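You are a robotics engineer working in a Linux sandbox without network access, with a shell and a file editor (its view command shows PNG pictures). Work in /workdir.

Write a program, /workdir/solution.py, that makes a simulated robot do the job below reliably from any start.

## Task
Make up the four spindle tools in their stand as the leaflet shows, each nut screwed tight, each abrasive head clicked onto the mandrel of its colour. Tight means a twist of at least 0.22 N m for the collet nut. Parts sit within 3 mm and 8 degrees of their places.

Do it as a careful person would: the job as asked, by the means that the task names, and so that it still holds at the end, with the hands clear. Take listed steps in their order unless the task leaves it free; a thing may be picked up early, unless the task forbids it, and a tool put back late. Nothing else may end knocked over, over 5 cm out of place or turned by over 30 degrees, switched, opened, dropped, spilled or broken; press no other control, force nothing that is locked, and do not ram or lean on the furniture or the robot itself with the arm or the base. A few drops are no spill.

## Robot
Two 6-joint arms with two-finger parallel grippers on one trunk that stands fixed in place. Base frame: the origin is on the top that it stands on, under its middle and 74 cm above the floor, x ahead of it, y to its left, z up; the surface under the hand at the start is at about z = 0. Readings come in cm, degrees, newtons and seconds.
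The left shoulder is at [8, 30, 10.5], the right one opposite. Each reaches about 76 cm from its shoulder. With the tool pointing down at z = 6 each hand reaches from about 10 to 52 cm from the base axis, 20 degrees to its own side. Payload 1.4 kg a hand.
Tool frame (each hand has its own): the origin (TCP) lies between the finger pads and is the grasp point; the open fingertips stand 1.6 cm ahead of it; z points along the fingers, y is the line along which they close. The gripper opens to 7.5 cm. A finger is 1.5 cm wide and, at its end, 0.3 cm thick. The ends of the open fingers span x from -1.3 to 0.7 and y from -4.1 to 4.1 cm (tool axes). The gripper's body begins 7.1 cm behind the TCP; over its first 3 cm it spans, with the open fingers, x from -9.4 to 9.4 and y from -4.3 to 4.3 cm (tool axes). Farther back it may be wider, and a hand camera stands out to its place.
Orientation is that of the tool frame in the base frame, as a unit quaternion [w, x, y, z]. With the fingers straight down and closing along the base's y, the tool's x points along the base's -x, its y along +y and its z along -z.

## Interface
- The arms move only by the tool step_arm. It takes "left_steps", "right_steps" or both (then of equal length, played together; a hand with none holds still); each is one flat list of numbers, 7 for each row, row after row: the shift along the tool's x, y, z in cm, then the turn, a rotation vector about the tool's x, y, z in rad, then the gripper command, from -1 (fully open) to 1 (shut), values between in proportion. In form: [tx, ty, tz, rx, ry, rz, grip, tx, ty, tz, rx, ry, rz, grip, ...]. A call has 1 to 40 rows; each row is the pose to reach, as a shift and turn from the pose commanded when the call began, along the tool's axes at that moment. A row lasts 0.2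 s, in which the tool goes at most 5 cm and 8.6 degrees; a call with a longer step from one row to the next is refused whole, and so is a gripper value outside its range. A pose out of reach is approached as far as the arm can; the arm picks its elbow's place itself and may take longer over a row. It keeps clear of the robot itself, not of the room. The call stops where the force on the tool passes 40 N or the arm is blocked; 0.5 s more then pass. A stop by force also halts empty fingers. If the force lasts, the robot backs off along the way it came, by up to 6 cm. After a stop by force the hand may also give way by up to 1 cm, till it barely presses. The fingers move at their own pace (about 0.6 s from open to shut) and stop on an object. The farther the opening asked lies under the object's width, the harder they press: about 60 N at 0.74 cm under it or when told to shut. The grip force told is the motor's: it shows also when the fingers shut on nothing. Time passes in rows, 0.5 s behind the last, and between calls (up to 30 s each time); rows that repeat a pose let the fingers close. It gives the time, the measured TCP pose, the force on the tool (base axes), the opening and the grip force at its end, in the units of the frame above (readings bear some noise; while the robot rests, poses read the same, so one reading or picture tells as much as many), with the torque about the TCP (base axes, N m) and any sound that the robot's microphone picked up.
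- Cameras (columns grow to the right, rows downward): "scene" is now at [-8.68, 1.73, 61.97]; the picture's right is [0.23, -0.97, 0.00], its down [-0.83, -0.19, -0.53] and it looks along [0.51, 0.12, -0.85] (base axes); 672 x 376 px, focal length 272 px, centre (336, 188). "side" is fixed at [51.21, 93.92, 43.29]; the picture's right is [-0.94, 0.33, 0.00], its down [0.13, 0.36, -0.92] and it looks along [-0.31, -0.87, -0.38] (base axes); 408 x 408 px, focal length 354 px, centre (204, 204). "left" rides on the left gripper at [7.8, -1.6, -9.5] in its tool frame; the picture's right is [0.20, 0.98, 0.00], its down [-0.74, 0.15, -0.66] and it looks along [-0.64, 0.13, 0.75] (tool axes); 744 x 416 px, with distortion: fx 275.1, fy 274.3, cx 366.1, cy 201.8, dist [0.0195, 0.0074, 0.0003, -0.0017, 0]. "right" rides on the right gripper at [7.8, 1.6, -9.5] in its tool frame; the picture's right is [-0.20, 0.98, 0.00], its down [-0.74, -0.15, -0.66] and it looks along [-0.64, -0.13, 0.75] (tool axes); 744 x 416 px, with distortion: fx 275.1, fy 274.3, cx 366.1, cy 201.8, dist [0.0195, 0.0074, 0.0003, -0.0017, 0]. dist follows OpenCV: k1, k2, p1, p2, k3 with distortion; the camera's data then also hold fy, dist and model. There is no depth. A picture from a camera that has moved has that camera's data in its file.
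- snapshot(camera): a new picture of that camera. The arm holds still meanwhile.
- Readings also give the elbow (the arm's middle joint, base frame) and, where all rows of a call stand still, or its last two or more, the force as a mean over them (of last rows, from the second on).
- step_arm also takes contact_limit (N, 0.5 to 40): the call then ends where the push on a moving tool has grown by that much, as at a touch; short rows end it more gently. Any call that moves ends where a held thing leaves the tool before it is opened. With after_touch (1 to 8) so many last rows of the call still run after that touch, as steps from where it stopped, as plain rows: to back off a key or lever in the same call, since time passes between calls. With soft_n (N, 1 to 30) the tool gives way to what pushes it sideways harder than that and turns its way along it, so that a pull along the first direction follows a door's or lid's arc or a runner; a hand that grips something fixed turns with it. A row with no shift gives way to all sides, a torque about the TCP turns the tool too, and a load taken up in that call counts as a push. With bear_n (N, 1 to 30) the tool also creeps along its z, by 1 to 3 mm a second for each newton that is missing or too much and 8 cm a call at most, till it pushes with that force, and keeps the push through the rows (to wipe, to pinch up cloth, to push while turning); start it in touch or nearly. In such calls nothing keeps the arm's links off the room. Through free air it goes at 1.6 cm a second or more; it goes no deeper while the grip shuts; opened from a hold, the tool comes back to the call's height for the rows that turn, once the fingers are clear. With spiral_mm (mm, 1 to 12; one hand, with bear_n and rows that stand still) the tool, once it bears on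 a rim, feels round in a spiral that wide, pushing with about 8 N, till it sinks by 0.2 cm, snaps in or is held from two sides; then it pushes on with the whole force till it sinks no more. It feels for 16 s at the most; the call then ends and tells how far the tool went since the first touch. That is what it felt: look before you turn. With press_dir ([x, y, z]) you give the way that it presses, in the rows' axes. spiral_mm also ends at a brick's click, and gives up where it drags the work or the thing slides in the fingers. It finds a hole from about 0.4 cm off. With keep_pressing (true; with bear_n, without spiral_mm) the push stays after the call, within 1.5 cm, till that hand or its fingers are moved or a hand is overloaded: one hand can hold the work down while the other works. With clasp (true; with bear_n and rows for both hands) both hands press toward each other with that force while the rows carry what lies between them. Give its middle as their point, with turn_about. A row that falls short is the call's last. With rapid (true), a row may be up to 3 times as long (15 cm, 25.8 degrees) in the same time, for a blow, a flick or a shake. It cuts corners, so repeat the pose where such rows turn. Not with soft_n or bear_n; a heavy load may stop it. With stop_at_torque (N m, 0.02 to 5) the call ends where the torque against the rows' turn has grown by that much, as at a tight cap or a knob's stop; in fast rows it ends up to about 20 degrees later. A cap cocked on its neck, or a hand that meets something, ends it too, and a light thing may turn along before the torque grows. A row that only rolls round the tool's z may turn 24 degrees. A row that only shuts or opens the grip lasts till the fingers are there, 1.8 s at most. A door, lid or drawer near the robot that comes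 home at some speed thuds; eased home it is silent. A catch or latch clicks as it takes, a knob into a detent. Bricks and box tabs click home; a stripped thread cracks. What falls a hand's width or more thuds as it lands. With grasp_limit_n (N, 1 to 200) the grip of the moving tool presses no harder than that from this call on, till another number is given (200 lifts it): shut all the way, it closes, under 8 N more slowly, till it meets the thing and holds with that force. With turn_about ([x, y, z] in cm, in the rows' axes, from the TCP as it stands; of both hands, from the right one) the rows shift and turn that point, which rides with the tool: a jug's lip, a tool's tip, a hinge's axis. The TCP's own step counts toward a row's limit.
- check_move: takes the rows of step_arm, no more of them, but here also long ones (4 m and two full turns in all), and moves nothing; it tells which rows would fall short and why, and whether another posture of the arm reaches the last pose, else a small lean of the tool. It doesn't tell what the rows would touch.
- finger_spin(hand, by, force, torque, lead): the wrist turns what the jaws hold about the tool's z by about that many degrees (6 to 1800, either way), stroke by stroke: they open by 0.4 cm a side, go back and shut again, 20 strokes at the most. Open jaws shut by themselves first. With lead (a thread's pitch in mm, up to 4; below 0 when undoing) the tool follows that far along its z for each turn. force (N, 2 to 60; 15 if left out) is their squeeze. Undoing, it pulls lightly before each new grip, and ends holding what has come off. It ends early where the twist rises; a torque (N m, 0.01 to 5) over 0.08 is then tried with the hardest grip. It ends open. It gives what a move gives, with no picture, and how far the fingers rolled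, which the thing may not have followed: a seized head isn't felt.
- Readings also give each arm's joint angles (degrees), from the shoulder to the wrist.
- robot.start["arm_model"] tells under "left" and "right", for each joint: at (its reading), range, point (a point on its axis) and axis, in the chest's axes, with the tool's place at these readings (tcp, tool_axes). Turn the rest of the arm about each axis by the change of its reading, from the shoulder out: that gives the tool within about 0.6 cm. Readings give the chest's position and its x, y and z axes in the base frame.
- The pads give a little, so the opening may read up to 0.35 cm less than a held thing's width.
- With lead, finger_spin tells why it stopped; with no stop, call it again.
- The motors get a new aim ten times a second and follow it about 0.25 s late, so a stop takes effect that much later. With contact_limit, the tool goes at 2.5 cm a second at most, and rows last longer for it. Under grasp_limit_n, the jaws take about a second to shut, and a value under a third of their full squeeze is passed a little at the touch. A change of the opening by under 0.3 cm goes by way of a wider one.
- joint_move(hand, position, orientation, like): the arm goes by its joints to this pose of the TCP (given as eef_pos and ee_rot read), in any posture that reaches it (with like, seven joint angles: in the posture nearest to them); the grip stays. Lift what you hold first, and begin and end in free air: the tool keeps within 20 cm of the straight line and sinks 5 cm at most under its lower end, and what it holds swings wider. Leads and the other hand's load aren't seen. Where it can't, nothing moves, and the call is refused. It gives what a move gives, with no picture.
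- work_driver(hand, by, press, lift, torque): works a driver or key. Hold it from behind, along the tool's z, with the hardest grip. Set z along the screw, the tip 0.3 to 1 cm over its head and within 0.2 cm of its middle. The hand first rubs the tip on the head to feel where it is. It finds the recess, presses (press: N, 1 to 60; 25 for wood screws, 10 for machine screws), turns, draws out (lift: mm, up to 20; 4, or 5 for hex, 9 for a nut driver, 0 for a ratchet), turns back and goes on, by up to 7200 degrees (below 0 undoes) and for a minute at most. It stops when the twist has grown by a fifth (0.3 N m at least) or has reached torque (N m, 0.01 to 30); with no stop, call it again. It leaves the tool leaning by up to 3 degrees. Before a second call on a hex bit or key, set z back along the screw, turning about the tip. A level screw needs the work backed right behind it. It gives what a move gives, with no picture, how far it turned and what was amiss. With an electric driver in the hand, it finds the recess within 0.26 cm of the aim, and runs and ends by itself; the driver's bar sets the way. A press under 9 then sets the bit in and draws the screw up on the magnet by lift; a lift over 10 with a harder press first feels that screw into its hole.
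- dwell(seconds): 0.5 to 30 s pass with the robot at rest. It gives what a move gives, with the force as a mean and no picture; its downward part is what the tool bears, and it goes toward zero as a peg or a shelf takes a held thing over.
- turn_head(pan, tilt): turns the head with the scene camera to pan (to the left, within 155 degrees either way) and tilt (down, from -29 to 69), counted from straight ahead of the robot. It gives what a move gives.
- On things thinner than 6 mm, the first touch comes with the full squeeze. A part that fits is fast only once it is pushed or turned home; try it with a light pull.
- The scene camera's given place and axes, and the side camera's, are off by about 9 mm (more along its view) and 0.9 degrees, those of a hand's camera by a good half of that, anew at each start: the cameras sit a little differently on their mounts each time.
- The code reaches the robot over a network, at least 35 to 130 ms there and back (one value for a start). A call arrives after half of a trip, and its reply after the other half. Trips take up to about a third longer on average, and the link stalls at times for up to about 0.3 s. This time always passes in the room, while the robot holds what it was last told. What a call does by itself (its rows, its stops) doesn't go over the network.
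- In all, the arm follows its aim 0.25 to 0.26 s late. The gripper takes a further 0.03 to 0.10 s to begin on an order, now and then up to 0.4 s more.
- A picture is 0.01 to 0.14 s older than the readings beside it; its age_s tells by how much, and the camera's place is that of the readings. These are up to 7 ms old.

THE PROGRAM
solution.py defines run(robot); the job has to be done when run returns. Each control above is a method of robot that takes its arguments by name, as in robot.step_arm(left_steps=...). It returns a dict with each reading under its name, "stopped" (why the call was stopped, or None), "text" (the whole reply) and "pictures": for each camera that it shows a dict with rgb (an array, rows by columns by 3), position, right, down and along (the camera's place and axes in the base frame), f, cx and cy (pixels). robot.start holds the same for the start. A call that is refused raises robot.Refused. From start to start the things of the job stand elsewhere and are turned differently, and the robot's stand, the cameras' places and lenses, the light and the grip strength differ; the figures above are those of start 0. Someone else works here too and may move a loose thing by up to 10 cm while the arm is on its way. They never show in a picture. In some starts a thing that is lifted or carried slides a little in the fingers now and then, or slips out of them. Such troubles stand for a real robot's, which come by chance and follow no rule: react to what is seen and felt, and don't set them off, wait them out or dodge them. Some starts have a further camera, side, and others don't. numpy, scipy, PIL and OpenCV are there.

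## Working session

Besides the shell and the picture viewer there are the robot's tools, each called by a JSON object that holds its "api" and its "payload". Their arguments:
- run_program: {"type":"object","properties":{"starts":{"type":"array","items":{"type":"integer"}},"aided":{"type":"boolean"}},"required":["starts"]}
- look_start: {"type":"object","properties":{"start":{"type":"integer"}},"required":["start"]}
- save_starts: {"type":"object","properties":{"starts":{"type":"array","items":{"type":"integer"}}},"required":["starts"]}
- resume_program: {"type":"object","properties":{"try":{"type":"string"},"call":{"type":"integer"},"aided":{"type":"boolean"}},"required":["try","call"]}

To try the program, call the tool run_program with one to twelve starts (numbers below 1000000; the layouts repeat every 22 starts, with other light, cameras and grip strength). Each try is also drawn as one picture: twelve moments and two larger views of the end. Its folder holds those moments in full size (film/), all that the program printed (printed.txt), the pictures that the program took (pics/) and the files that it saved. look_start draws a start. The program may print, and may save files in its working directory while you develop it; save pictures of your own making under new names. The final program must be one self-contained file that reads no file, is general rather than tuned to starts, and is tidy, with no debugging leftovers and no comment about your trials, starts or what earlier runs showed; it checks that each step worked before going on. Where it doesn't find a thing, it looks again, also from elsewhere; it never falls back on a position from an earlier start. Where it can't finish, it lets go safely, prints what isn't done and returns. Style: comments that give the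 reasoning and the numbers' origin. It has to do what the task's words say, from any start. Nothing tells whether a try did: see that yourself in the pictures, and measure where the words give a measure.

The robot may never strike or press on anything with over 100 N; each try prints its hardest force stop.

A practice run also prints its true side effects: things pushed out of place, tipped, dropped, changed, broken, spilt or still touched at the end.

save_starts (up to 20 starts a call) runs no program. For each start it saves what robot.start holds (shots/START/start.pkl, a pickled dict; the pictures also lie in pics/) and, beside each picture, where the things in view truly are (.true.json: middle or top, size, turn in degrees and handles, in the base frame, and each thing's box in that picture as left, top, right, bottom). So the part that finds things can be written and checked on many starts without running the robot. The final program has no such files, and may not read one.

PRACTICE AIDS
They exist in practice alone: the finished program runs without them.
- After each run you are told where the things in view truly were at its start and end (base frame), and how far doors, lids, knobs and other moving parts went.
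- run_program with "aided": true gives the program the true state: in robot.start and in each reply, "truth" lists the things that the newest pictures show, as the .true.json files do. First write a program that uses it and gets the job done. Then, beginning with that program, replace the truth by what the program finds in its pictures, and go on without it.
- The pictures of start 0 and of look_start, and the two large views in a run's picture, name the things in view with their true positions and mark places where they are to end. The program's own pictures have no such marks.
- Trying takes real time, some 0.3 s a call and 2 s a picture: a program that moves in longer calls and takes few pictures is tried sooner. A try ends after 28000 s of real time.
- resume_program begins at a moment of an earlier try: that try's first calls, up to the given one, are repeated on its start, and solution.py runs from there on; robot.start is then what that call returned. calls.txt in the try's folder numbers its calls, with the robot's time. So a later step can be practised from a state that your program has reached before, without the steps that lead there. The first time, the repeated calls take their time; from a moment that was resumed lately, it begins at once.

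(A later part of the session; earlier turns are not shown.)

```bash
cd /workdir && cat src/c_pictures.py src/d_world.py
```

```text
# ---------------------------------------------------------------------------------------------
# Pictures, and what the models would look like in them.
# ---------------------------------------------------------------------------------------------

class Rays:
    """Rays from one eye, with the first surface that each meets: the table, or a body."""

    def __init__(self, eye, directions, scene=(), table=True):
        self.eye, self.directions = eye, directions
        sinking = (directions[:, Z] < -1e-3) & table
        self.depth = np.where(sinking, -eye[Z] / np.minimum(directions[:, Z], -1e-3), 1e3)
        self.material = np.full(len(directions), MATERIAL.table)
        self.index = np.full(len(directions), -1)
        self.normal = np.tile(UP, (len(directions), 1))
        for index, (body, pose) in enumerate(scene):
            self.add(body.shape, pose, index)

    def add(self, shape, pose, index=0):
        def passing(eye, directions, centre, radius):
            offset = centre - eye
            along = directions @ offset
            return np.flatnonzero((offset @ offset - along**2 < radius**2) & (along > -radius))

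        axes = pose[:3, :3]
        near = passing(self.eye, self.directions, place(pose) + axes @ shape.ball[0], shape.ball[1])
        if not len(near):
            return
        eye, directions = (self.eye - place(pose)) @ axes, self.directions[near] @ axes
        for solid in shape.solids:
            close = passing(eye, directions, *solid.ball)
            if not len(close):
                continue
            rate = directions[close] @ solid.planes[:, :3].T + 1e-12
            depth = -(solid.planes[:, :3] @ eye + solid.planes[:, 3]) / rate
            entries = np.where(rate < 0, depth, -1e9)
            entry, leave = entries.max(1), np.where(rate >= 0, depth, 1e9).min(1)
            hit = (0 < entry) & (entry < leave) & (entry < self.depth[near[close]])
            rays = near[close[hit]]
            self.depth[rays], self.material[rays], self.index[rays] = entry[hit], solid.material, index
            self.normal[rays] = solid.planes[entries[hit].argmax(1), :3] @ axes.T

    def points(self):
        return self.eye + self.directions * self.depth[:, None]


class View:
    """One picture, with the arms' readings at the time. World.stage gives it its pose."""

    def __init__(self, camera, picture, postures):
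        self.camera, self.postures = camera, postures
        self.rgb = np.ascontiguousarray(picture['rgb'], np.uint8)
        self.size = np.array(self.rgb.shape[1::-1])
        self.focal = np.array([picture['f'], picture.get('fy', picture['f'])])
        self.centre = np.array([picture['cx'], picture['cy']])
        self.lens = np.array(picture.get('dist', np.zeros(5)), float)
        self.told = shift(picture['position'])
        axes = np.transpose([picture[name] for name in ('right', 'down', 'along')])
        self.told[:3, :3] = Rotation.from_matrix(axes).as_matrix()
        self.pose, self.frames, self.cells, self.fitted = self.told, None, None, False

    def project(self, points):
        """Pixels of points; those behind the camera land far outside the picture."""
        local = (points - place(self.pose)) @ self.pose[:3, :3]
        depth = np.maximum(local[..., Z], .3)
        x, y = np.clip(local[..., X] / depth, -3, 3), np.clip(local[..., Y] / depth, -3, 3)
        k1, k2, p1, p2 = self.lens[:4]
        square = x * x + y * y
        gain = 1 + square * (k1 + k2 * square) + 2 * (p1 * y + p2 * x)
        pixels = np.stack([x * gain + p2 * square, y * gain + p1 * square], -1)
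        return np.where(local[..., Z:] > .3, pixels * self.focal + self.centre, -3000)

    def directions(self, pixels):
        matrix = np.vstack([np.c_[np.diag(self.focal), self.centre], UP])
        flat = cv2.undistortPoints(pixels.astype(float).reshape(-1, 1, 2), matrix, self.lens)[:, 0]
        return unit(np.c_[flat, np.ones(len(flat))] @ self.pose[:3, :3].T)

    def cast(self, pixels, scene):
        return Rays(place(self.pose), self.directions(pixels), scene)

    def lattice(self, stride):
        rows, columns = grid(*[np.arange(stride // 2, n, stride) for n in self.size[::-1]])
        return np.c_[columns, rows]

    def shows(self, pixels, margin=2):
        return ((pixels > margin) & (pixels < self.size - 1 - margin)).all(-1)

    def cells_at(self, pixels):
        pixels = np.clip(pixels + .5, 0, self.size - 1).astype(np.int32)
        return self.cells[pixels[..., 1], pixels[..., 0]]

    def flow(self, points):
        """How the pixels of points move with a twist of space: n x 2 x 6."""
        moved = self.project(points[:, None] + .01 * np.eye(3)) - self.project(points)[:, None]
        by_shift = np.swapaxes(moved, 1, 2) / .01
        return np.concatenate([by_shift, np.cross(points[:, None], by_shift)], -1)

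    def outline(self, scene, wanted, spacing):
        """Evenly spaced points on the visible edges of some bodies, with what lies each side."""
        eye, found = place(self.pose), []
        for index in wanted:
            body, pose = scene[index]
            local_eye = (eye - place(pose)) @ pose[:3, :3]
            facing = np.einsum('efk,ek->ef', body.shape.flanks, local_eye - body.shape.edges[:, 0]) > 0
            edges = body.shape.edges[facing.any(1) & (body.shape.sharp | ~facing.all(1))]
            # Long edges are cut into pieces of 2 cm, since near pieces look longer than far ones.
            pieces = np.ceil(norm(edges[:, 1] - edges[:, 0]) / 2).astype(int)
            edge = np.repeat(np.arange(len(edges)), pieces)
            run = (edges[edge, 1] - edges[edge, 0]) / pieces[edge, None]
            start = edges[edge, 0] + run * (np.arange(len(edge)) - np.searchsorted(edge, edge))[:, None]
            sight = start + run / 2 - local_eye
            count = norm(np.cross(run, sight)) / np.maximum(norm(sight), 4)**2 * self.focal[0] / spacing
            marks = np.arange(.5, count.sum())
            k = np.searchsorted(count.cumsum(), marks)
            points = start[k] + run[k] * ((count.cumsum()[k] - marks) / count[k])[:, None]
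            found.append((np.full(len(k), index), points, carry(pose, points),
                          carry(pose, points + .01 * unit(run[k]))))
        index, local, points, ahead = map(np.concatenate, zip(*found))
        pixels = self.project(points)
        keep = np.flatnonzero(self.shows(pixels, 5))
        if not len(keep):
            return None
        normals = unit(self.project(ahead[keep]) - pixels[keep])[:, ::-1] * (1, -1)
        beside = self.directions(np.vstack([pixels[keep] - 1.5 * normals, pixels[keep] + 1.5 * normals]))
        rays = Rays(eye, np.vstack([unit(points[keep] - eye), beside]), scene)
        behind = norm(points[keep] - eye) - rays.depth.reshape(3, -1)
        sides, facets = rays.material.reshape(3, -1)[1:], rays.normal.reshape(3, -1, 3)[1:]
        visible = (behind[0] < .04) & (behind.max(0) < 1.2) & (sides != MATERIAL.robot).all(0)
        visible &= (sides[0] != sides[1]) | ((facets[0] * facets[1]).sum(1) < .7)
        keep = keep[visible]
        if not len(keep):
            return None
        return SimpleNamespace(index=index[keep], local=local[keep], normals=normals[visible],
                               sides=sides[:, visible])

    def edges_near(self, pixels, outline, doubt):
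        """For each outline point, the likeliest edge along its normal: offset and quality."""
        offsets = np.arange(-1, 1.001, 1 / 32) * 16
        offsets = offsets[abs(offsets) <= min(2.5 * doubt.max(), 13) + 3]
        line = pixels[:, None] + offsets[:, None] * outline.normals[:, None]
        along = outline.normals[:, None, ::-1] * (1, -1)
        # Three lines average the grain, and the square root evens it between dark and bright.
        profile = np.mean([cv2.remap(self.rgb, (line + k * along).astype(np.float32), None, cv2.INTER_LINEAR,
                                     borderMode=cv2.BORDER_REPLICATE) for k in (-1, 0, 1)], 0)
        profile = 12 * np.sqrt(profile + 8)
        slope = norm(profile[:, 2:] - profile[:, :-2])
        before, peak, after, offsets = slope[:, 2:-4], slope[:, 3:-3], slope[:, 4:-2], offsets[4:-4]
        cells = self.cells_at(line)
        fits = np.minimum(ODDS[outline.sides[0, :, None], cells[:, :-8]] / 2, 1)
        fits += np.minimum(ODDS[outline.sides[1, :, None], cells[:, 8:]] / 2, 1)
        quality = np.clip((peak - 3) / 10, 0, 1) * (.2 + .4 * fits) * (peak >= before) * (peak > after)
        best = (quality * np.exp(-.5 * (offsets / doubt[:, None])**2)).argmax(1)
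        before, peak, after, quality = [a[np.arange(len(best)), best] for a in (before, peak, after, quality)]
        fine = np.clip(.25 * (after - before) / (2 * peak - before - after + 1e-6), -.25, .25)
        return offsets[best] + fine, quality * (abs(offsets[best]) < 3 * doubt)


# ---------------------------------------------------------------------------------------------
# The world as believed: one Kalman filter over the errors of both arms and all cameras and the
# poses of all bodies. Every picture improves all of them.
# ---------------------------------------------------------------------------------------------

CAMERA_MOUNTS = {                           # the task's figures, as shift and rotation vector
    'left': as_pose([7.77, -1.64, -9.49, -.5992, -.4875, 1.3048]),
    'right': as_pose([7.79, 1.64, -9.48, -.5138, -.6325, 1.6891]),
}


def spread(xy, z, tilt, yaw):
    return np.array([xy, xy, z, tilt * DEG, tilt * DEG, yaw * DEG])


class Arm:
    """An arm's readings, and the errors that lie between them and its true pose."""

    # Joint zeros; sag per kg m; play that changes as the joints move; base; camera mount.
    ZERO, SAG, PLAY, BASE, MOUNT = (slice(k, k + 6) for k in range(0, 30, 6))
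    PLAY_SPREAD = np.array([.06, .06, .06, .1, .1, .1]) * DEG
    SPREAD = np.r_[np.array([1, .7, .7, 3, 3, 3]) * DEG, np.array([0, .2, .2, 1, 2, 0]) * DEG,
                   PLAY_SPREAD, spread(.4, .3, .7, .4), spread(.45, .55, .35, .35)]

    def __init__(self, name):
        self.name, self.errors = name, np.zeros(30)
        self.errors[self.SAG] = np.array([0, -.4, -.6, -4.8, -8.5, 0]) * DEG
        self.joints, self.width, self.load = None, None, None

    def read(self, reply):
        angles, side = reply[self.name + '_joint angles'], 1 if self.name == 'left' else -1
        joints = np.array([-side * angles[0], angles[1], angles[3] - 90, angles[4] - 90,
                           side * (angles[5] - 90), side * angles[6]]) * DEG
        # The angles are rounded to 0.1 degrees, 0.7 mm at the tool; its place is told more finely.
        frames = chain(joints)
        moves, tip = joint_twists(frames), place(frames[6])
        miss = np.array(reply[self.name + '_eef_pos']) - BASES[self.name] - tip
        self.joints = joints + np.linalg.lstsq((moves[:, :3] + np.cross(moves[:, 3:], tip)).T, miss, rcond=None)[0]
        self.width = reply[self.name + '_gripper_width']

    def nudge(self, step):
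        self.errors += step

    def base(self):
        return shift(BASES[self.name]) @ as_pose(self.errors[self.BASE])

    def mount(self):
        return nudged(CAMERA_MOUNTS[self.name], self.errors[self.MOUNT])

    def bend(self, joints):
        errors = self.errors
        return errors[self.ZERO] + errors[self.PLAY] + errors[self.SAG] * gravity_torque(chain(joints))

    def frames(self, joints):
        return self.base() @ chain(joints + self.bend(joints))

    def tool(self, joints=None):
        """Where the tool truly is at these readings."""
        return self.frames(self.joints if joints is None else joints)[..., 6, :, :]

    def joints_for(self, tool):
        """The readings at which the tool is truly at this pose."""
        joints = solve_chain(inverse(self.base()) @ tool)
        return joints - self.bend(joints)

    def tool_twists(self, frames):
        """How each error moves the tool: 6 x 30."""
        by_joint = joint_twists(frames).T
        return np.hstack([by_joint, by_joint * gravity_torque(frames), by_joint,
                          twists(np.array(BASES[self.name])), np.zeros((6, 6))])


class FixedCamera:
    """How the scene or side camera sits off the pose that it is said to have."""

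    SPREAD = spread(.7, 1., .8, .8)

    def __init__(self):
        self.offset = np.eye(4)

    def nudge(self, step):
        self.offset = self.offset @ as_pose(step)


class World:
    def __init__(self):
        self.slots, self.cov, self.bodies = {}, np.zeros((0, 0)), []
        self.arms = {name: Arm(name) for name in BASES}
        self.cameras = {**self.arms, 'scene': FixedCamera(), 'side': FixedCamera()}
        for camera in self.cameras.values():
            self.doubt(camera, camera.SPREAD)
        self.settled, self.table_colour = {}, {}
        self.random = np.random.default_rng(0)

    def doubt(self, owner, sigmas):
        """Forgets what is known of the owner's errors; they now have these spreads."""
        if owner not in self.slots:
            self.slots[owner] = len(self.cov) + np.arange(len(sigmas))
            self.cov = np.pad(self.cov, (0, len(sigmas)))
        slots = self.slots[owner]
        self.cov[slots] = self.cov[:, slots] = 0
        self.cov[slots, slots] = sigmas**2

    def add(self, body, sigmas):
        self.bodies.append(body)
        self.doubt(body, sigmas)
        return body

    def remove(self, body):
        self.bodies.remove(body)
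        keep = np.delete(np.arange(len(self.cov)), self.slots.pop(body))
        self.cov = self.cov[np.ix_(keep, keep)]
        self.slots = {owner: np.searchsorted(keep, slots) for owner, slots in self.slots.items()}

    def frozen(self):
        """A copy to try things out in: its cameras stay where each picture's fit left them."""
        twin = copy.copy(self)
        twin.slots, twin.cov, twin.bodies = {}, np.zeros((0, 0)), list(self.bodies)
        return twin

    def nudge(self, step):
        for owner, slots in self.slots.items():
            owner.nudge(step[slots])

    def loosen(self, arm, joints):
        """The play that a picture has shown holds nearby, and fades over some 15 degrees."""
        moved = norm(joints - self.settled.get(arm, joints))
        kept, slots = np.exp(-(moved + .02) / .25), self.slots[arm][Arm.PLAY]
        self.settled[arm] = joints
        arm.errors[Arm.PLAY] *= kept
        self.cov[slots] *= kept
        self.cov[:, slots] *= kept
        self.cov[slots, slots] += (1 - kept**2) * Arm.PLAY_SPREAD**2

    def other(self, arm):
        return next(other for other in self.arms.values() if other is not arm)

    def pose_of(self, body):
        return body.holder.tool() @ body.pose if body.holder else body.pose

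    def view(self, camera, picture):
        """Wraps a picture, and sorts its pixels by their colour against the table's."""
        view = View(camera, picture, {arm: (arm.joints, arm.width) for arm in self.arms.values()})
        pixels = view.lattice(12)
        rays = view.cast(pixels, self.stage(view))
        x, y, _ = rays.points().T
        smooth = cv2.GaussianBlur(view.rgb.astype(np.float32), (0, 0), .7)
        bare = smooth[pixels[:, 1], pixels[:, 0]][(rays.index < 0) & (0 < x) & (x < 60) & (abs(y) < 75)]
        # The table is the one warm, pale thing here: blue is 0.75 to 0.97 of red on every camera.
        red, green, blue = bare.T + 1
        bare = bare[(.7 * red < blue) & (blue < .97 * red) & (abs(green / red - .95) < .12) & (red > 60)]
        if len(bare) > 40 or camera not in self.table_colour:
            self.table_colour[camera] = np.median(bare, 0) if len(bare) else np.array([135., 127, 110])
        view.cells = colour_cells(smooth / self.table_colour[camera].astype(np.float32))
        return view

    def stage(self, view):
        """Sets the view's pose as now believed, and lists (body, pose) for all that it may show."""
        frames, camera = view.frames, self.cameras[view.camera]
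        if camera in self.slots:
            frames = view.frames = {arm: arm.frames(joints) for arm, (joints, _) in view.postures.items()}
            view.pose = frames[camera][6] @ camera.mount() if camera in frames else view.told @ camera.offset
        scene = [(b, frames[b.holder][6] @ b.pose if b.holder else b.pose) for b in self.bodies]
        scene.append((Body('robot', None, FOOTINGS), np.eye(4)))
        for arm, (_, width) in view.postures.items():
            tool = frames[arm][6]
            scene += [(Body('robot', None, shape), frames[arm][k]) for k, shape in LIMBS.items()]
            scene += [(Body('finger', None, shape, arm), tool @ shift((0, side * width / 2, 0)))
                      for side, shape in FINGERS.items()]
            if arm is not camera:
                scene.append((Body('robot', None, STALK), tool))
        return scene

    def sway(self, view, body, pose):
        """How each error in the filter moves a body against the view's camera: 6 x n."""
        moves, camera = np.zeros((6, len(self.cov))), self.cameras[view.camera]
        axes = view.frames[body.holder][6, :3, :3] if body.holder else np.eye(3)
        if body in self.slots:
            moves[:, self.slots[body]] = twists(place(pose), axes)
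        if camera not in self.slots:
            return moves
        if body.holder:
            moves[:, self.slots[body.holder]] += body.holder.tool_twists(view.frames[body.holder])
        if camera in view.frames:
            own = camera.tool_twists(view.frames[camera])
            own[:, Arm.MOUNT] = twists(place(view.pose), view.frames[camera][6, :3, :3])
        else:
            own = twists(place(view.pose), view.pose[:3, :3])
        moves[:, self.slots[camera]] -= own
        return moves

    def align(self, view, prior, scene, wanted):
        """A rough step that lays the bodies on their colours, by the cross-entropy method."""
        corners = np.vstack([view.project(carry(scene[k][1], scene[k][0].shape.points)) for k in wanted])
        pixels = view.lattice(1)
        pixels = pixels[((pixels >= corners.min(0)) & (pixels <= corners.max(0))).all(1)]
        pixels = pixels[self.random.permutation(len(pixels))[:12000]]
        if not len(pixels):
            return np.zeros(len(self.cov))
        rays = view.cast(pixels, scene)
        chosen = np.flatnonzero(np.isin(rays.index, wanted))[:500]
        if len(chosen) < 10:
            return np.zeros(len(self.cov))
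        pixels, material = pixels[chosen], rays.material[chosen]
        sways = {k: self.sway(view, *scene[k]) for k in wanted}
        values, vectors = np.linalg.eigh(prior)
        root = vectors * np.sqrt(np.maximum(values, 0))
        moves = np.vstack([flow @ sways[k] for flow, k in zip(view.flow(rays.points()[chosen]), rays.index[chosen])])
        # Only the few mixes of errors that move pixels much are worth a search.
        modes = np.linalg.svd(moves @ root, full_matrices=False)[2][:8]
        root, best = root @ modes.T, np.zeros(len(modes))
        moves, scatter = (moves @ root).T, 1.3 * np.eye(len(modes))
        for count in (2000, 700, 500, 400, 300, 300, 300):
            tries = best + self.random.normal(size=(count, len(best))) @ scatter.T
            cells = view.cells_at(pixels + (tries @ moves).reshape(count, -1, 2))
            score = np.clip(ODDS[material, cells] - ODDS[MATERIAL.table, cells], -4, 4).mean(1)
            elite = tries[np.argsort(.01 * (tries**2).sum(1) - score)[:30]]
            best, scatter = elite.mean(0), np.linalg.cholesky(1.5 * np.cov(elite.T) + 1e-5 * np.eye(len(best)))
        return root @ best

    def fit(self, view, bodies=None, fingers=False):
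        """Learns from a picture. Returns, for each body in it, how many outline points show and
        the share of them that found their edge; nothing if the fixtures cannot be made to fit."""
        camera = self.cameras[view.camera]
        if camera in view.postures and camera in self.slots:
            self.loosen(camera, view.postures[camera][0])
        for widening in (0, 0, .3, 1):
            prior = self.cov.copy()
            if camera in self.slots:
                prior[self.slots[camera], self.slots[camera]] += (widening * camera.SPREAD)**2
            seen, step, cov = self.match(view, prior, self.bodies if bodies is None else bodies, fingers)
            counts, shares = np.transpose([seen[b] for b in seen if b.kind in LANDMARKS] + [(0, 0)])
            unsure = camera in self.slots and prior[self.slots[camera], self.slots[camera]].max() > .15
            if counts @ shares >= (.7 if widening or unsure else .55) * counts.sum() - 30 * (not unsure):
                self.cov, view.fitted = cov, True
                return seen
            self.nudge(-step)
        self.stage(view)
        view.fitted = False
        return {}

    def match(self, view, prior, bodies, fingers):
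        """One iterated Kalman update on edges, sought in a narrowing band round the outlines."""
        scene, total, cov, seen = self.stage(view), np.zeros(len(prior)), prior, {}
        wanted = [k for k, (body, _) in enumerate(scene) if body in bodies or
                  (fingers and body.kind == 'finger' and body.holder.name == view.camera)]
        for stage in range(8):
            if stage in (0, 1, 3, 5):
                outline = view.outline(scene, wanted, 3.)
            if outline is None:
                self.nudge(-total)
                return {}, 0 * total, prior
            groups = {k: outline.index == k for k in np.unique(outline.index)}
            sways = {k: self.sway(view, *scene[k]) for k in groups}
            points, doubt = np.zeros_like(outline.local), np.zeros(len(outline.local))
            for k, own in groups.items():
                points[own] = carry(scene[k][1], outline.local[own])
            slopes = np.einsum('ni,nij->nj', outline.normals, view.flow(points))
            for k, own in groups.items():
                doubt[own] = abs((slopes[own] @ (sways[k] @ cov @ sways[k].T) * slopes[own]).sum(1))**.5
            if stage == 0:
                # Edges can be told apart only within a few pixels; colours reach farther.
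                lost = [k for k, own in groups.items() if np.percentile(doubt[own], 80) > 3]
                step = self.align(view, prior, scene, lost) if lost else total
                band = min(doubt.max(), 3)
            else:
                # In pixels: the grain, and a quarter of a millimetre for the models' errors.
                noise = np.hypot(.45, .025 * view.focal[0] / norm(points - place(view.pose)))
                doubt = np.hypot(band if stage < 4 else np.minimum(doubt, band), 1.6 * noise)
                offset, quality = view.edges_near(view.project(points), outline, doubt)
                # Neighbours on an edge share their error: about six count as one.
                weight = quality / (1 + (offset / doubt)**2)**2 / noise**2 / 6
                firm, pull, seen, band = np.zeros_like(cov), np.zeros_like(total), {}, .7 * band
                for k, own in groups.items():
                    share = np.mean((quality[own] > .25) & (abs(offset[own]) < 1.5 * doubt[own]))
                    seen[scene[k][0]] = own.sum(), share
                    weighted = slopes[own].T * weight[own] * min(1, (share / .4)**4)
                    firm += sways[k].T @ (weighted @ slopes[own]) @ sways[k]
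                    pull += sways[k].T @ (weighted @ offset[own])
                cov = np.linalg.solve(np.eye(len(cov)) + prior @ firm, prior)
                step = cov @ (pull + firm @ total) - total
            self.nudge(step)
            total, scene = total + step, self.stage(view)
        return seen, total, (cov + cov.T) / 2
```

```bash
cd /workdir && cat src/e_search.py src/f_planning.py
```

```text
# ---------------------------------------------------------------------------------------------
# Finding things: a pose is scored by how much better the pictures' colours are explained with
# the body there than without it.
# ---------------------------------------------------------------------------------------------

def even_directions(count):
    z = (np.arange(count) + .5) / count * 2 - 1
    angle = np.arange(count) * np.pi * (3 - np.sqrt(5))
    return np.c_[np.sqrt(1 - z * z) * np.cos(angle), np.sqrt(1 - z * z) * np.sin(angle), z]


SIGHTS = even_directions(160)
TABLE_FRONT, TABLE_BACK, TABLE_HALF = -6, 77, 64            # the stand is in the middle of its length


def probes_of(shape):
    """For each line of sight: points spread over what shows, their materials, and the area."""
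    if shape.probes is None:
        centre, radius = shape.ball
        random, count, found = np.random.default_rng(0), 64 if radius < 6 else 200, []
        for sight in SIGHTS:
            across = np.linalg.svd(sight[None])[2][1:]
            flat = (shape.points - centre) @ across.T
            aims = centre + random.uniform(flat.min(0), flat.max(0), (12 * count, 2)) @ across
            rays = Rays(centre + 200 * sight, unit(aims - centre - 200 * sight), table=False)
            rays.add(shape, np.eye(4))
            hits = np.flatnonzero(rays.index == 0)
            chosen = np.resize(hits, count)
            found.append((rays.points()[chosen], rays.material[chosen],
                          np.ptp(flat, axis=0).prod() * len(hits) / len(aims)))
        shape.probes = [np.array(part) for part in zip(*found)]
    return shape.probes


def resting(shape, x, y, floor, tilt, heading, spin):
    """Poses with the shape's middle over (x, y) and its lowest point at the floor's height."""
    poses = turn(Z, heading) @ turn(Y, tilt) @ turn(Z, spin - heading)
    lowest = (poses[..., Z, :3] @ shape.points[::2].T).min(-1)
    middle = poses[..., :3, :3] @ shape.ball[0]
    poses[..., :3, 3] = np.stack([x - middle[..., X], y - middle[..., Y], floor - lowest], -1)
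    return poses


def heights(x, y, bodies):
    """The height of whatever is uppermost at these places."""
    eye = np.array([np.mean(x), np.mean(y), 900.])
    return Rays(eye, unit(np.c_[x, y, 0 * x] - eye), [(b, b.pose) for b in bodies]).points()[:, Z]


class Search:
    STRIDE = 3                              # pixels between the rays that draw the known scene

    def __init__(self, world, views):
        self.world, self.drawn = world, {}
        for view in views:
            scene = world.frozen().stage(view)
            rays = self.drawn[view] = view.cast(view.lattice(self.STRIDE), scene)
            x, y, _ = rays.points().T
            middle = next((place(b.pose)[Y] for b in world.bodies if b.kind == 'stand'), y)
            rays.material[(rays.index < 0) & (x > TABLE_BACK)] = MATERIAL.wall
            rays.material[(rays.index < 0) & ((x < TABLE_FRONT) | (abs(y - middle) > TABLE_HALF))] = MATERIAL.robot

    def add(self, body):
        for rays in self.drawn.values():
            rays.add(body.shape, body.pose)

    def sample(self, view, points):
        """At points: whether the view shows them, their colour cells, the odds of those as is."""
        rays, pixels = self.drawn[view], view.project(points)
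        columns, rows = (view.size - 1 - self.STRIDE // 2) // self.STRIDE + 1
        cell = np.clip((pixels + .5) / self.STRIDE, 0, (columns - 1, rows - 1)).astype(np.int32)
        ray = cell[..., 1] * columns + cell[..., 0]
        material, cells = rays.material[ray], view.cells_at(pixels)
        shown = view.shows(pixels) & (material != MATERIAL.robot)
        shown &= norm(points - rays.eye) < rays.depth[ray] + .5
        return shown, cells, ODDS[material, cells]

    def gain(self, shape, poses, probes=None):
        """For each pose the gain in log odds times area, and the area that showed."""
        points, materials, areas = probes_of(shape)
        gain, area = np.zeros(len(poses)), np.zeros(len(poses))
        middles = carry(poses, shape.ball[0][None])[:, 0]
        for view, rays in self.drawn.items():
            distance = norm(rays.eye - middles)
            near = view.shows(view.project(middles), -view.focal[0] * shape.ball[1] / distance[:, None])
            near = np.flatnonzero(near)
            for batch in np.array_split(near, len(near) // 3000 + 1):
                sight = np.einsum('nij,ni->nj', poses[batch, :3, :3], rays.eye - middles[batch])
                sight = (sight @ SIGHTS.T).argmax(1)
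                shown, cells, as_is = self.sample(view, carry(poses[batch], points[sight, :probes]))
                better = np.clip(ODDS[materials[sight, :probes], cells] - as_is, -4, 4)
                weight = areas[sight] * np.minimum(1, 40 / distance[batch])     # far views blur
                gain[batch] += weight * (better * shown).mean(1)
                # Felt has the table's colour, so it cannot be expected to gain anything.
                area[batch] += weight * (shown * (materials[sight, :probes] != MATERIAL.felt)).mean(1)
        return gain, area

    def oddness(self, x, y, z):
        """The share of the views in which a point has a colour that the known scene lacks."""
        points, odd, seen = np.stack(np.broadcast_arrays(x, y, z), -1), 0, 0
        for view in self.drawn:
            shown, _, as_is = self.sample(view, points)
            odd, seen = odd + shown * (as_is < 2), seen + shown
        return odd / np.maximum(seen, 1), seen

    def polish(self, shape, start, scatter):
        """Climbs from the arguments of resting() to the best pose nearby."""
        best, scatter = np.array(start, float), np.array(scatter, float)
        for _ in range(6):
            tries = best + self.world.random.normal(size=(120, 6)) * scatter
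            tries[:, 2] = np.maximum(tries[:, 2], 0)
            elite = tries[np.argsort(-self.gain(shape, resting(shape, *tries.T))[0])[:12]]
            best, scatter = elite.mean(0), .7 * elite.std(0) + .35 * scatter
        return self.rate(shape, resting(shape, *best))

    def rate(self, shape, pose):
        gain, area = self.gain(shape, pose[None])
        return SimpleNamespace(pose=pose, gain=gain[0], merit=gain[0] / (area[0] + 1e-9))

    def best(self, shape, starts, scatter, count):
        """The best few distinct poses, each polished, from many rows of arguments of resting()."""
        if not len(starts):
            return []
        gain, found = self.gain(shape, resting(shape, *starts.T), 24 if shape.ball[1] < 6 else 60)[0], []
        for _ in range(count):
            start = starts[gain.argmax()]
            if gain.max() <= 0:
                break
            found.append(self.polish(shape, start, scatter))
            gain[norm(starts[:, :2] - start[:2]) < 3] = 0
        return sorted(found, key=lambda f: -f.gain)

    def fixtures(self, kind):
        """Candidates for a fixture, which stands flat and turned no more than 40 degrees."""
        shape = SHAPES[kind]
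        x, y = grid(np.arange(10, 75, 1.5), np.arange(-70, 70, 1.5))
        odd = self.oddness(x, y, shape.height * .6)[0] > .4
        k, spin = grid(np.flatnonzero(odd), np.arange(-40, 41, 8) * DEG)
        found = self.best(shape, np.c_[x[k], y[k], np.zeros((len(k), 3)), spin], (1, 1, 0, 0, 0, .07), 4)
        # A place that shows in many views gains most; one that fits has the best merit.
        return sorted((f for f in found if f.merit > 1), key=lambda f: -f.merit**3 * f.gain)

    def check(self, kind, pose, sigmas):
        """Fits a candidate's edges in its nearest views. Gives the body and the share that held."""
        world = self.world.frozen()
        body = world.add(Body(kind, pose), sigmas)
        probes = carry(pose, body.shape.points[::len(body.shape.points) // 30 + 1])
        views = [view for view in self.drawn if self.sample(view, probes)[0].mean() > .6]
        views = sorted(views, key=lambda view: norm(place(view.pose) - place(pose)))[:3]
        for view in views[:0:-1]:
            world.fit(view, [body])
        counts, shares = np.transpose([world.fit(view, [body]).get(body, (0, 0)) for view in views] + [(1, 0)])
        return body, counts @ shares / counts.sum()

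    def parts(self, kind, count, x, y, tumbled=False, likely=()):
        """Candidates for a loose part over these points or at likely poses, best first. Only a
        part that has tumbled may stand on its head."""
        shape = SHAPES[kind]
        floor = heights(x, y, [b for b in self.world.bodies if b.kind in LANDMARKS])
        if kind == 'felt bob':              # only the rim of its hub stands out
            odd = np.max([self.oddness(x + dx, y + dy, floor + .4)[0] for dx, dy in zip(*grid((-.6, .6), (-.6, .6)))], 0)
        else:
            odd = self.oddness(x, y, floor + .6 * shape.height)[0]
        k, tilt = grid(np.flatnonzero(odd > .2), (0, np.pi)[:1 + tumbled])
        starts = np.c_[x[k], y[k], floor[k] + .2, tilt, np.zeros((len(k), 2))]
        found = self.best(shape, starts, (.5, .5, .4, .12, 1.5, 1.5), count + 2)
        odd = self.oddness(x, y, floor + .8 * shape.radius)[0]
        k, heading = grid(np.flatnonzero(odd > .4), np.arange(0, 360, 30) * DEG)
        starts = np.c_[x[k], y[k], floor[k], 0 * k + 84 * DEG, heading, heading]
        found += self.best(shape, starts, (.5, .5, .1, .2, .2, 1.), count // 2 + 2)
        found += [self.rate(shape, pose) for pose in likely]
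        found = [f for f in found if f.merit > .4 and (tumbled or tilt_of(f.pose) < 120 * DEG)]
        for f in found:
            f.body, f.share = self.check(kind, *at_rest(kind, f.pose, self.world.bodies))
        return sorted(found, key=lambda f: -f.merit * f.share**3 * f.gain**.3)


def at_rest(kind, pose, others):
    """A rough pose of a loose part put straight if it stands, and the spreads of its errors."""
    if tilt_of(pose) > 9 * DEG:
        return pose, spread(.25, .2, 4, 8)
    x, y, _ = Body(kind, pose).middle()
    under = heights(np.r_[x + .3], np.r_[y + .3], [b for b in others if b.kind in LANDMARKS])[0]
    pose = shift((x, y, under if under < 1 else place(pose)[Z])) @ turn(Z, heading_of(pose))
    return pose, spread(.25, .01 if under < .1 else .1, .2 if under < .1 else 1.5, 15)


# ---------------------------------------------------------------------------------------------
# Planning. The arm is a set of balls; a ball's distance from a convex solid is taken as its
# largest distance from any face's plane, which is never too optimistic.
# ---------------------------------------------------------------------------------------------

FULL_OPENING = 7.5
FAR = 3.                                    # gaps wider than this are all the same
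HIGH = np.array([-15, 5, -45, 0]) * DEG     # shoulder to wrist: the hand drawn in, 30 cm up
PARKED = {name: np.r_[np.sign(y) * 60 * DEG, HIGH, 0] for name, (_, y, _) in BASES.items()}
OVERHEAD = 11.                              # clears the tallest loose thing, a chuck on a strip
FINGER_GAP = .7                             # between each open finger and the part

# How high on itself each part is held, how far ahead of the TCP, and how wide it is there.
# The collet is taken by the very tips, which must stay above the chuck that it goes into.
GRIPS = {kind: SimpleNamespace(height=height, depth=depth, width=width)
         for kinds, height, depth, width in (
             (['chuck'], 8.3, .5, 3.2), (['collet'], 2.65, 1.2, 2.38), (['nut'], 1.1, .9, 4.22),
             (['router bit', 'red mandrel', 'blue mandrel', 'yellow mandrel'], 5.8, .6, .98),
             (['flap wheel'], 2.7, .8, 4.36), (['felt bob'], 2.5, .8, 3.2), (['disc pad'], 2.65, .8, 5))
         for kind in kinds}
LEANS, SPINS = np.arange(-20, 140, 6) * DEG, np.arange(0, 360, 10) * DEG


def grasp_of(kind, lean, spin, depth=None):
    """The tool in a part's frame. The fingers close across the part's axis, come from the side
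    opposite to spin, and lean away from that axis, the camera's side lowest."""
    grip = GRIPS[kind]
    return (shift(UP * grip.height) @ turn(Z, spin) @ turn(Y, -lean) @ DOWN @
            shift((.1, 0, -(depth or grip.depth))))


def hand_balls(arm, width):
    """Rows of x, y, z and radius in the tool frame; away from the tips they are padded."""
    balls = []
    for z, back, count, inner, thick in ((1.5, -.6, 3, 0, .32), (.8, -1.3, 4, 0, .42),
                                         (0, -2, 4, 0, .56), (-1, -2.9, 4, 0, .85),
                                         (-2, -3.9, 4, .1, 1.25), (-3.3, -5.4, 4, .2, 1.85),
                                         (-4.6, -8, 5, .3, 2.4), (-5.8, -9.8, 6, .2, 2.75)):
        balls += [(x, side * (width + inner + thick) / 2, z, (thick - inner) / 2) for side in (-1, 1)
                  for x in np.linspace(back + thick / 3, .56 - thick / 3, count)]
    balls += [(x, y, -7.6, 1.7) for x in np.linspace(-8.5, -.4, 5) for y in (-3.1, -1, 1, 3.1)]
    side = place(CAMERA_MOUNTS[arm.name])[Y]
    balls += [(8.5, side, -10.8, 2.1)] + [(x, side * (x + 4) / 12, -11.7, 1.4) for x in (0, 2, 4, 6)]
    return np.array(balls + [(-8, 0, -9.8, 2.3), (-4.4, 0, -11.5, 3.7), (-4.4, 0, -15.5, 3.7)])


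LIMB_BALLS = {1: np.array([(0, 0, z, 4.2) for z in (3, 9, 15, 21, 26.4)]),
              2: np.array([(x, 0, 6 * min(x / 6, 1), 4.5) for x in (6, 12, 18, 24.5)]),
              3: np.array([(0, 0, -7, 4.2), (6.7, 0, -6.7, 4.7)])}


def load_balls(shape, in_hand):
    """Points on a held part's rims."""
    points = shape.points[::2]
    return np.c_[carry(in_hand, points), np.zeros(len(points))]


def gaps(centres, radii, obstacles, floor=0.):
    """The smallest gap, for each row of balls, to the floor and the obstacles."""
    flat, radius = centres.reshape(-1, 3), np.resize(radii, centres.size // 3)
    x, y, z = np.ascontiguousarray(flat.T)
    gap = np.minimum(z - radius - floor, FAR)
    for shape, pose in obstacles:
        corners = carry(pose, shape.points)
        low, high = corners.min(0) - FAR, corners.max(0) + FAR
        near = np.flatnonzero((y + radius > low[Y]) & (y - radius < high[Y]))
        near = near[(z[near] - radius[near] < high[Z]) & (x[near] + radius[near] > low[X]) &
                    (x[near] - radius[near] < high[X])]
        if len(near):
            local = (flat[near] - place(pose)) @ pose[:3, :3]
            apart = np.min([(local @ s.planes[:, :3].T + s.planes[:, 3]).max(1) for s in shape.solids], 0)
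            gap[near] = np.minimum(gap[near], apart - radius[near])
    return gap.reshape(centres.shape[:-1]).min(-1)


def overlap(one, other):
    """Whether the axis of either body runs through the other."""
    return any(gaps(carry(a.pose, np.outer((.2, .5, .8), UP * a.shape.height)), 0, [(b.shape, b.pose)], -FAR) < .2
               for a, b in ((one, other), (other, one)))


def above(arm, joints):
    """The joints 7 cm straight up, leaning outward as far as the wrist then needs; a list of one or none."""
    tool, across = arm.tool(joints), np.array([np.sin(joints[0]), -np.cos(joints[0]), 0])
    found = arm.joints_for(np.array([nudged(tool, np.r_[7 * UP, across * lean * DEG]) for lean in range(0, 41, 5)]))
    return list(found[joint_room(found) > 3 * DEG][:1])


def worth_seeing(points, cameras, near):
    """How well a hand's camera sees each point from each pose: best from close by and above."""
    local = carry(inverse(cameras), points)
    across, down = (local[..., k] / np.maximum(local[..., Z], .1) for k in (X, Y))
    # The picture spans 1.3 by 0.72 each way; the fingers fill a wedge from its middle down.
    shown = (abs(across) < 1.2) & (abs(down) < .66) & (down < np.maximum(-.2, abs(across) - .7))
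    distance = norm(local)
    steep = np.clip(2 * (place(cameras)[:, Z:] - points[:, Z]) / distance - .4, 0, 1)
    return (shown * np.minimum(1, near / distance) * steep / (1 + .3 * across**2)).astype(np.float32)


class Planner:
    def __init__(self, world):
        self.world, self.clutter = world, []

    def obstacles(self, arm, without=()):
        """All that an arm may run into. To be without the other arm is to have it parked."""
        bodies = [b for b in self.world.bodies + self.clutter if b not in without and b.holder is not arm]
        found = [(b.shape, self.world.pose_of(b)) for b in bodies] + [(FOOTINGS, np.eye(4))]
        other = self.world.other(arm)
        frames = other.frames(PARKED[other.name] if other in without else other.joints)
        found += [(shape, frames[k]) for k, shape in LIMBS.items()] + [(STALK, frames[6])]
        return found + [(shape, frames[6] @ shift((0, side * other.width / 2, 0)))
                        for side, shape in FINGERS.items()]

    def clearance(self, arm, joints, width, load=None, without=()):
        """At each row of joints the gap round the arm, and the height of its lowest point.
        The load is a held part's balls."""
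        frames, hand = arm.frames(joints), hand_balls(arm, width)
        hand = hand if load is None else np.vstack([hand, load])
        balls = {6: hand, 2: LIMB_BALLS[2], 3: LIMB_BALLS[3]}
        centres = np.concatenate([carry(frames[:, k], b[:, :3]) for k, b in balls.items()], 1)
        radii = np.concatenate([b[:, 3] for b in balls.values()])
        gap = gaps(centres, radii, self.obstacles(arm, without))
        own = np.concatenate([carry(frames[:, 1], LIMB_BALLS[1][:, :3]),
                              carry(frames[:, 0], np.array([(0, 0, 3.), (1, 0, 8)]))], 1)
        apart = norm(centres[:, :len(hand), None] - own[:, None]) - hand[:, 3, None] - 4.8
        return np.minimum(gap, apart.min((1, 2))), (centres[..., Z] - radii).min(1)

    def path(self, arm, goal, width, without=()):
        """Corners of a free path in joint space: straight if it can be, else by way of height.
        Since things may have been moved, it keeps overhead except near its ends."""
        load = load_balls(arm.load.shape, arm.load.pose) if arm.load else None
        start = arm.joints
        end_gaps, end_lows = self.clearance(arm, np.array([start, goal]), width, load, without)

        def free(corners, climb):
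            legs = [np.linspace(a, b, int(abs(b - a).max() / (2 * DEG)) + 2)
                    for a, b in zip(corners, corners[1:])]
            joints = np.vstack(legs)
            tips = place(arm.tool(joints))
            off = tips[:, None] - tips[[0, -1]]
            gap, low = self.clearance(arm, joints, width, load, without)
            # Near its ends a path cannot be asked for more room than the ends have.
            return ((gap > (.8 * end_gaps - .05 + .2 * norm(off)).min(1).clip(max=2.5)).all() and
                    (low > (end_lows - 1 + climb * norm(off[..., :2])).min(1).clip(max=OVERHEAD)).all())

        def raised(joints, part):
            return np.r_[joints[0], joints[1:5] + part * (HIGH - joints[1:5]), joints[5]]

        ways = [[]] + [[raised((start + goal) / 2, part)] for part in (.3, .6)]
        outs, ins = ([[], above(arm, end)] + [[raised(end, part)] for part in (.3, .6, 1)] +
                     [above(arm, end) + [raised(end, 1)]] for end in (start, goal))
        ways += [out + into[::-1] for out in outs for into in ins]
        ways.sort(key=lambda way: abs(np.diff([start, *way, goal], axis=0)).max(1).sum() + .2 * len(way))
        for _ in range(40):
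            wander = self.world.random.normal(size=(2, 6)) * (.2, .15, .15, .3, .3, .5)
            way = np.array([raised(start, .5), raised(goal, .5)]) + wander
            ways.append(list(np.clip(way, JOINT_LOW + .1, JOINT_HIGH - .1)))
        return next((way + [goal] for climb in (.5, 0) for way in ways if free([start, *way, goal], climb)), None)

    def viewpoint(self, arm, points, weights, near, around=None):
        """Corners of a path to where the hand's camera sees the most weight of these points, and
        what each is worth from there. Closer than near is worth no more. If joints are given to
        stay around, the view is sought there."""
        random = self.world.random
        if around is None:
            towards = points[weights > 0] - BASES[arm.name]
            bearings = (np.arctan2(towards[:, Y], towards[:, X]) / DEG).clip(-140, 140)
            low = (max(bearings.min() - 40, -130), -40, -50, -70, -50, -112)
            high = (min(bearings.max() + 40, 130), 70, 60, -5, 50, 112)
            joints, around, hurry = random.uniform(low, high, (12000, 6)) * DEG, arm.joints, .06
        else:
            joints, hurry = around + (random.normal(size=(4000, 6)) * (6, 14, 14, 18, 10, 15) - (0, 10, 5, 0, 0, 0)) * DEG, .4
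        cameras = arm.tool(joints) @ arm.mount()
        keep = (cameras[:, Z, Z] < -.4) & (place(cameras)[:, Z] > OVERHEAD + 7) & (joint_room(joints) > 3 * DEG)
        joints, cameras = joints[keep], cameras[keep]
        worth = np.vstack([worth_seeing(points, batch, near) for batch in np.array_split(cameras, 30)])
        best = np.argsort(-worth @ weights * (1 - hurry * abs(joints - around).max(1)))[:600]
        for batch in np.array_split(best, 6) if len(best) > 5 else ():
            gap, low = self.clearance(arm, joints[batch], FULL_OPENING)
            for k in batch[(gap >= FAR - .5) & (low > OVERHEAD + 1.5)][:2]:
                way = self.path(arm, joints[k], FULL_OPENING)
                if way and worth[k] @ weights > 0:
                    return way, worth[k]
        return None, 0 * weights

    def strain(self, arm, body, pose, grasps, rise):
        """The cost of each grasp of a body at a pose, as the hand comes down on it from a height
        and goes up again; infinite where a joint comes near its stop or the hand near anything."""
        joints = arm.joints_for(shift(np.outer((0, .5, 1), UP * rise))[:, None] @ pose @ grasps)
        room, cost = joint_room(joints).min(0) / DEG, np.full(len(grasps), np.inf)
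        able = np.flatnonzero(room > 4)
        if len(able):
            joints, width = joints[:, able], GRIPS[body.kind].width + 2 * FINGER_GAP
            gap = self.clearance(arm, joints.reshape(-1, 6), width, without=(body, self.world.other(arm)))[0]
            hand = hand_balls(arm, width)
            own = gaps(carry(grasps[able], hand[:, :3]), hand[:, 3], [(body.shape, np.eye(4))], -99)
            gap = np.minimum(gap.reshape(3, -1).min(0), own + .2)
            # An arm that is nearly straight needs large, uncertain joint moves for small steps.
            straight = np.maximum(-joints[..., 2].min(0) / DEG - 35, 0) / 15
            cost[able] = np.where(gap > .1, 8 / room[able] + .25 / np.maximum(gap, .1) + straight, np.inf)
        return cost
```

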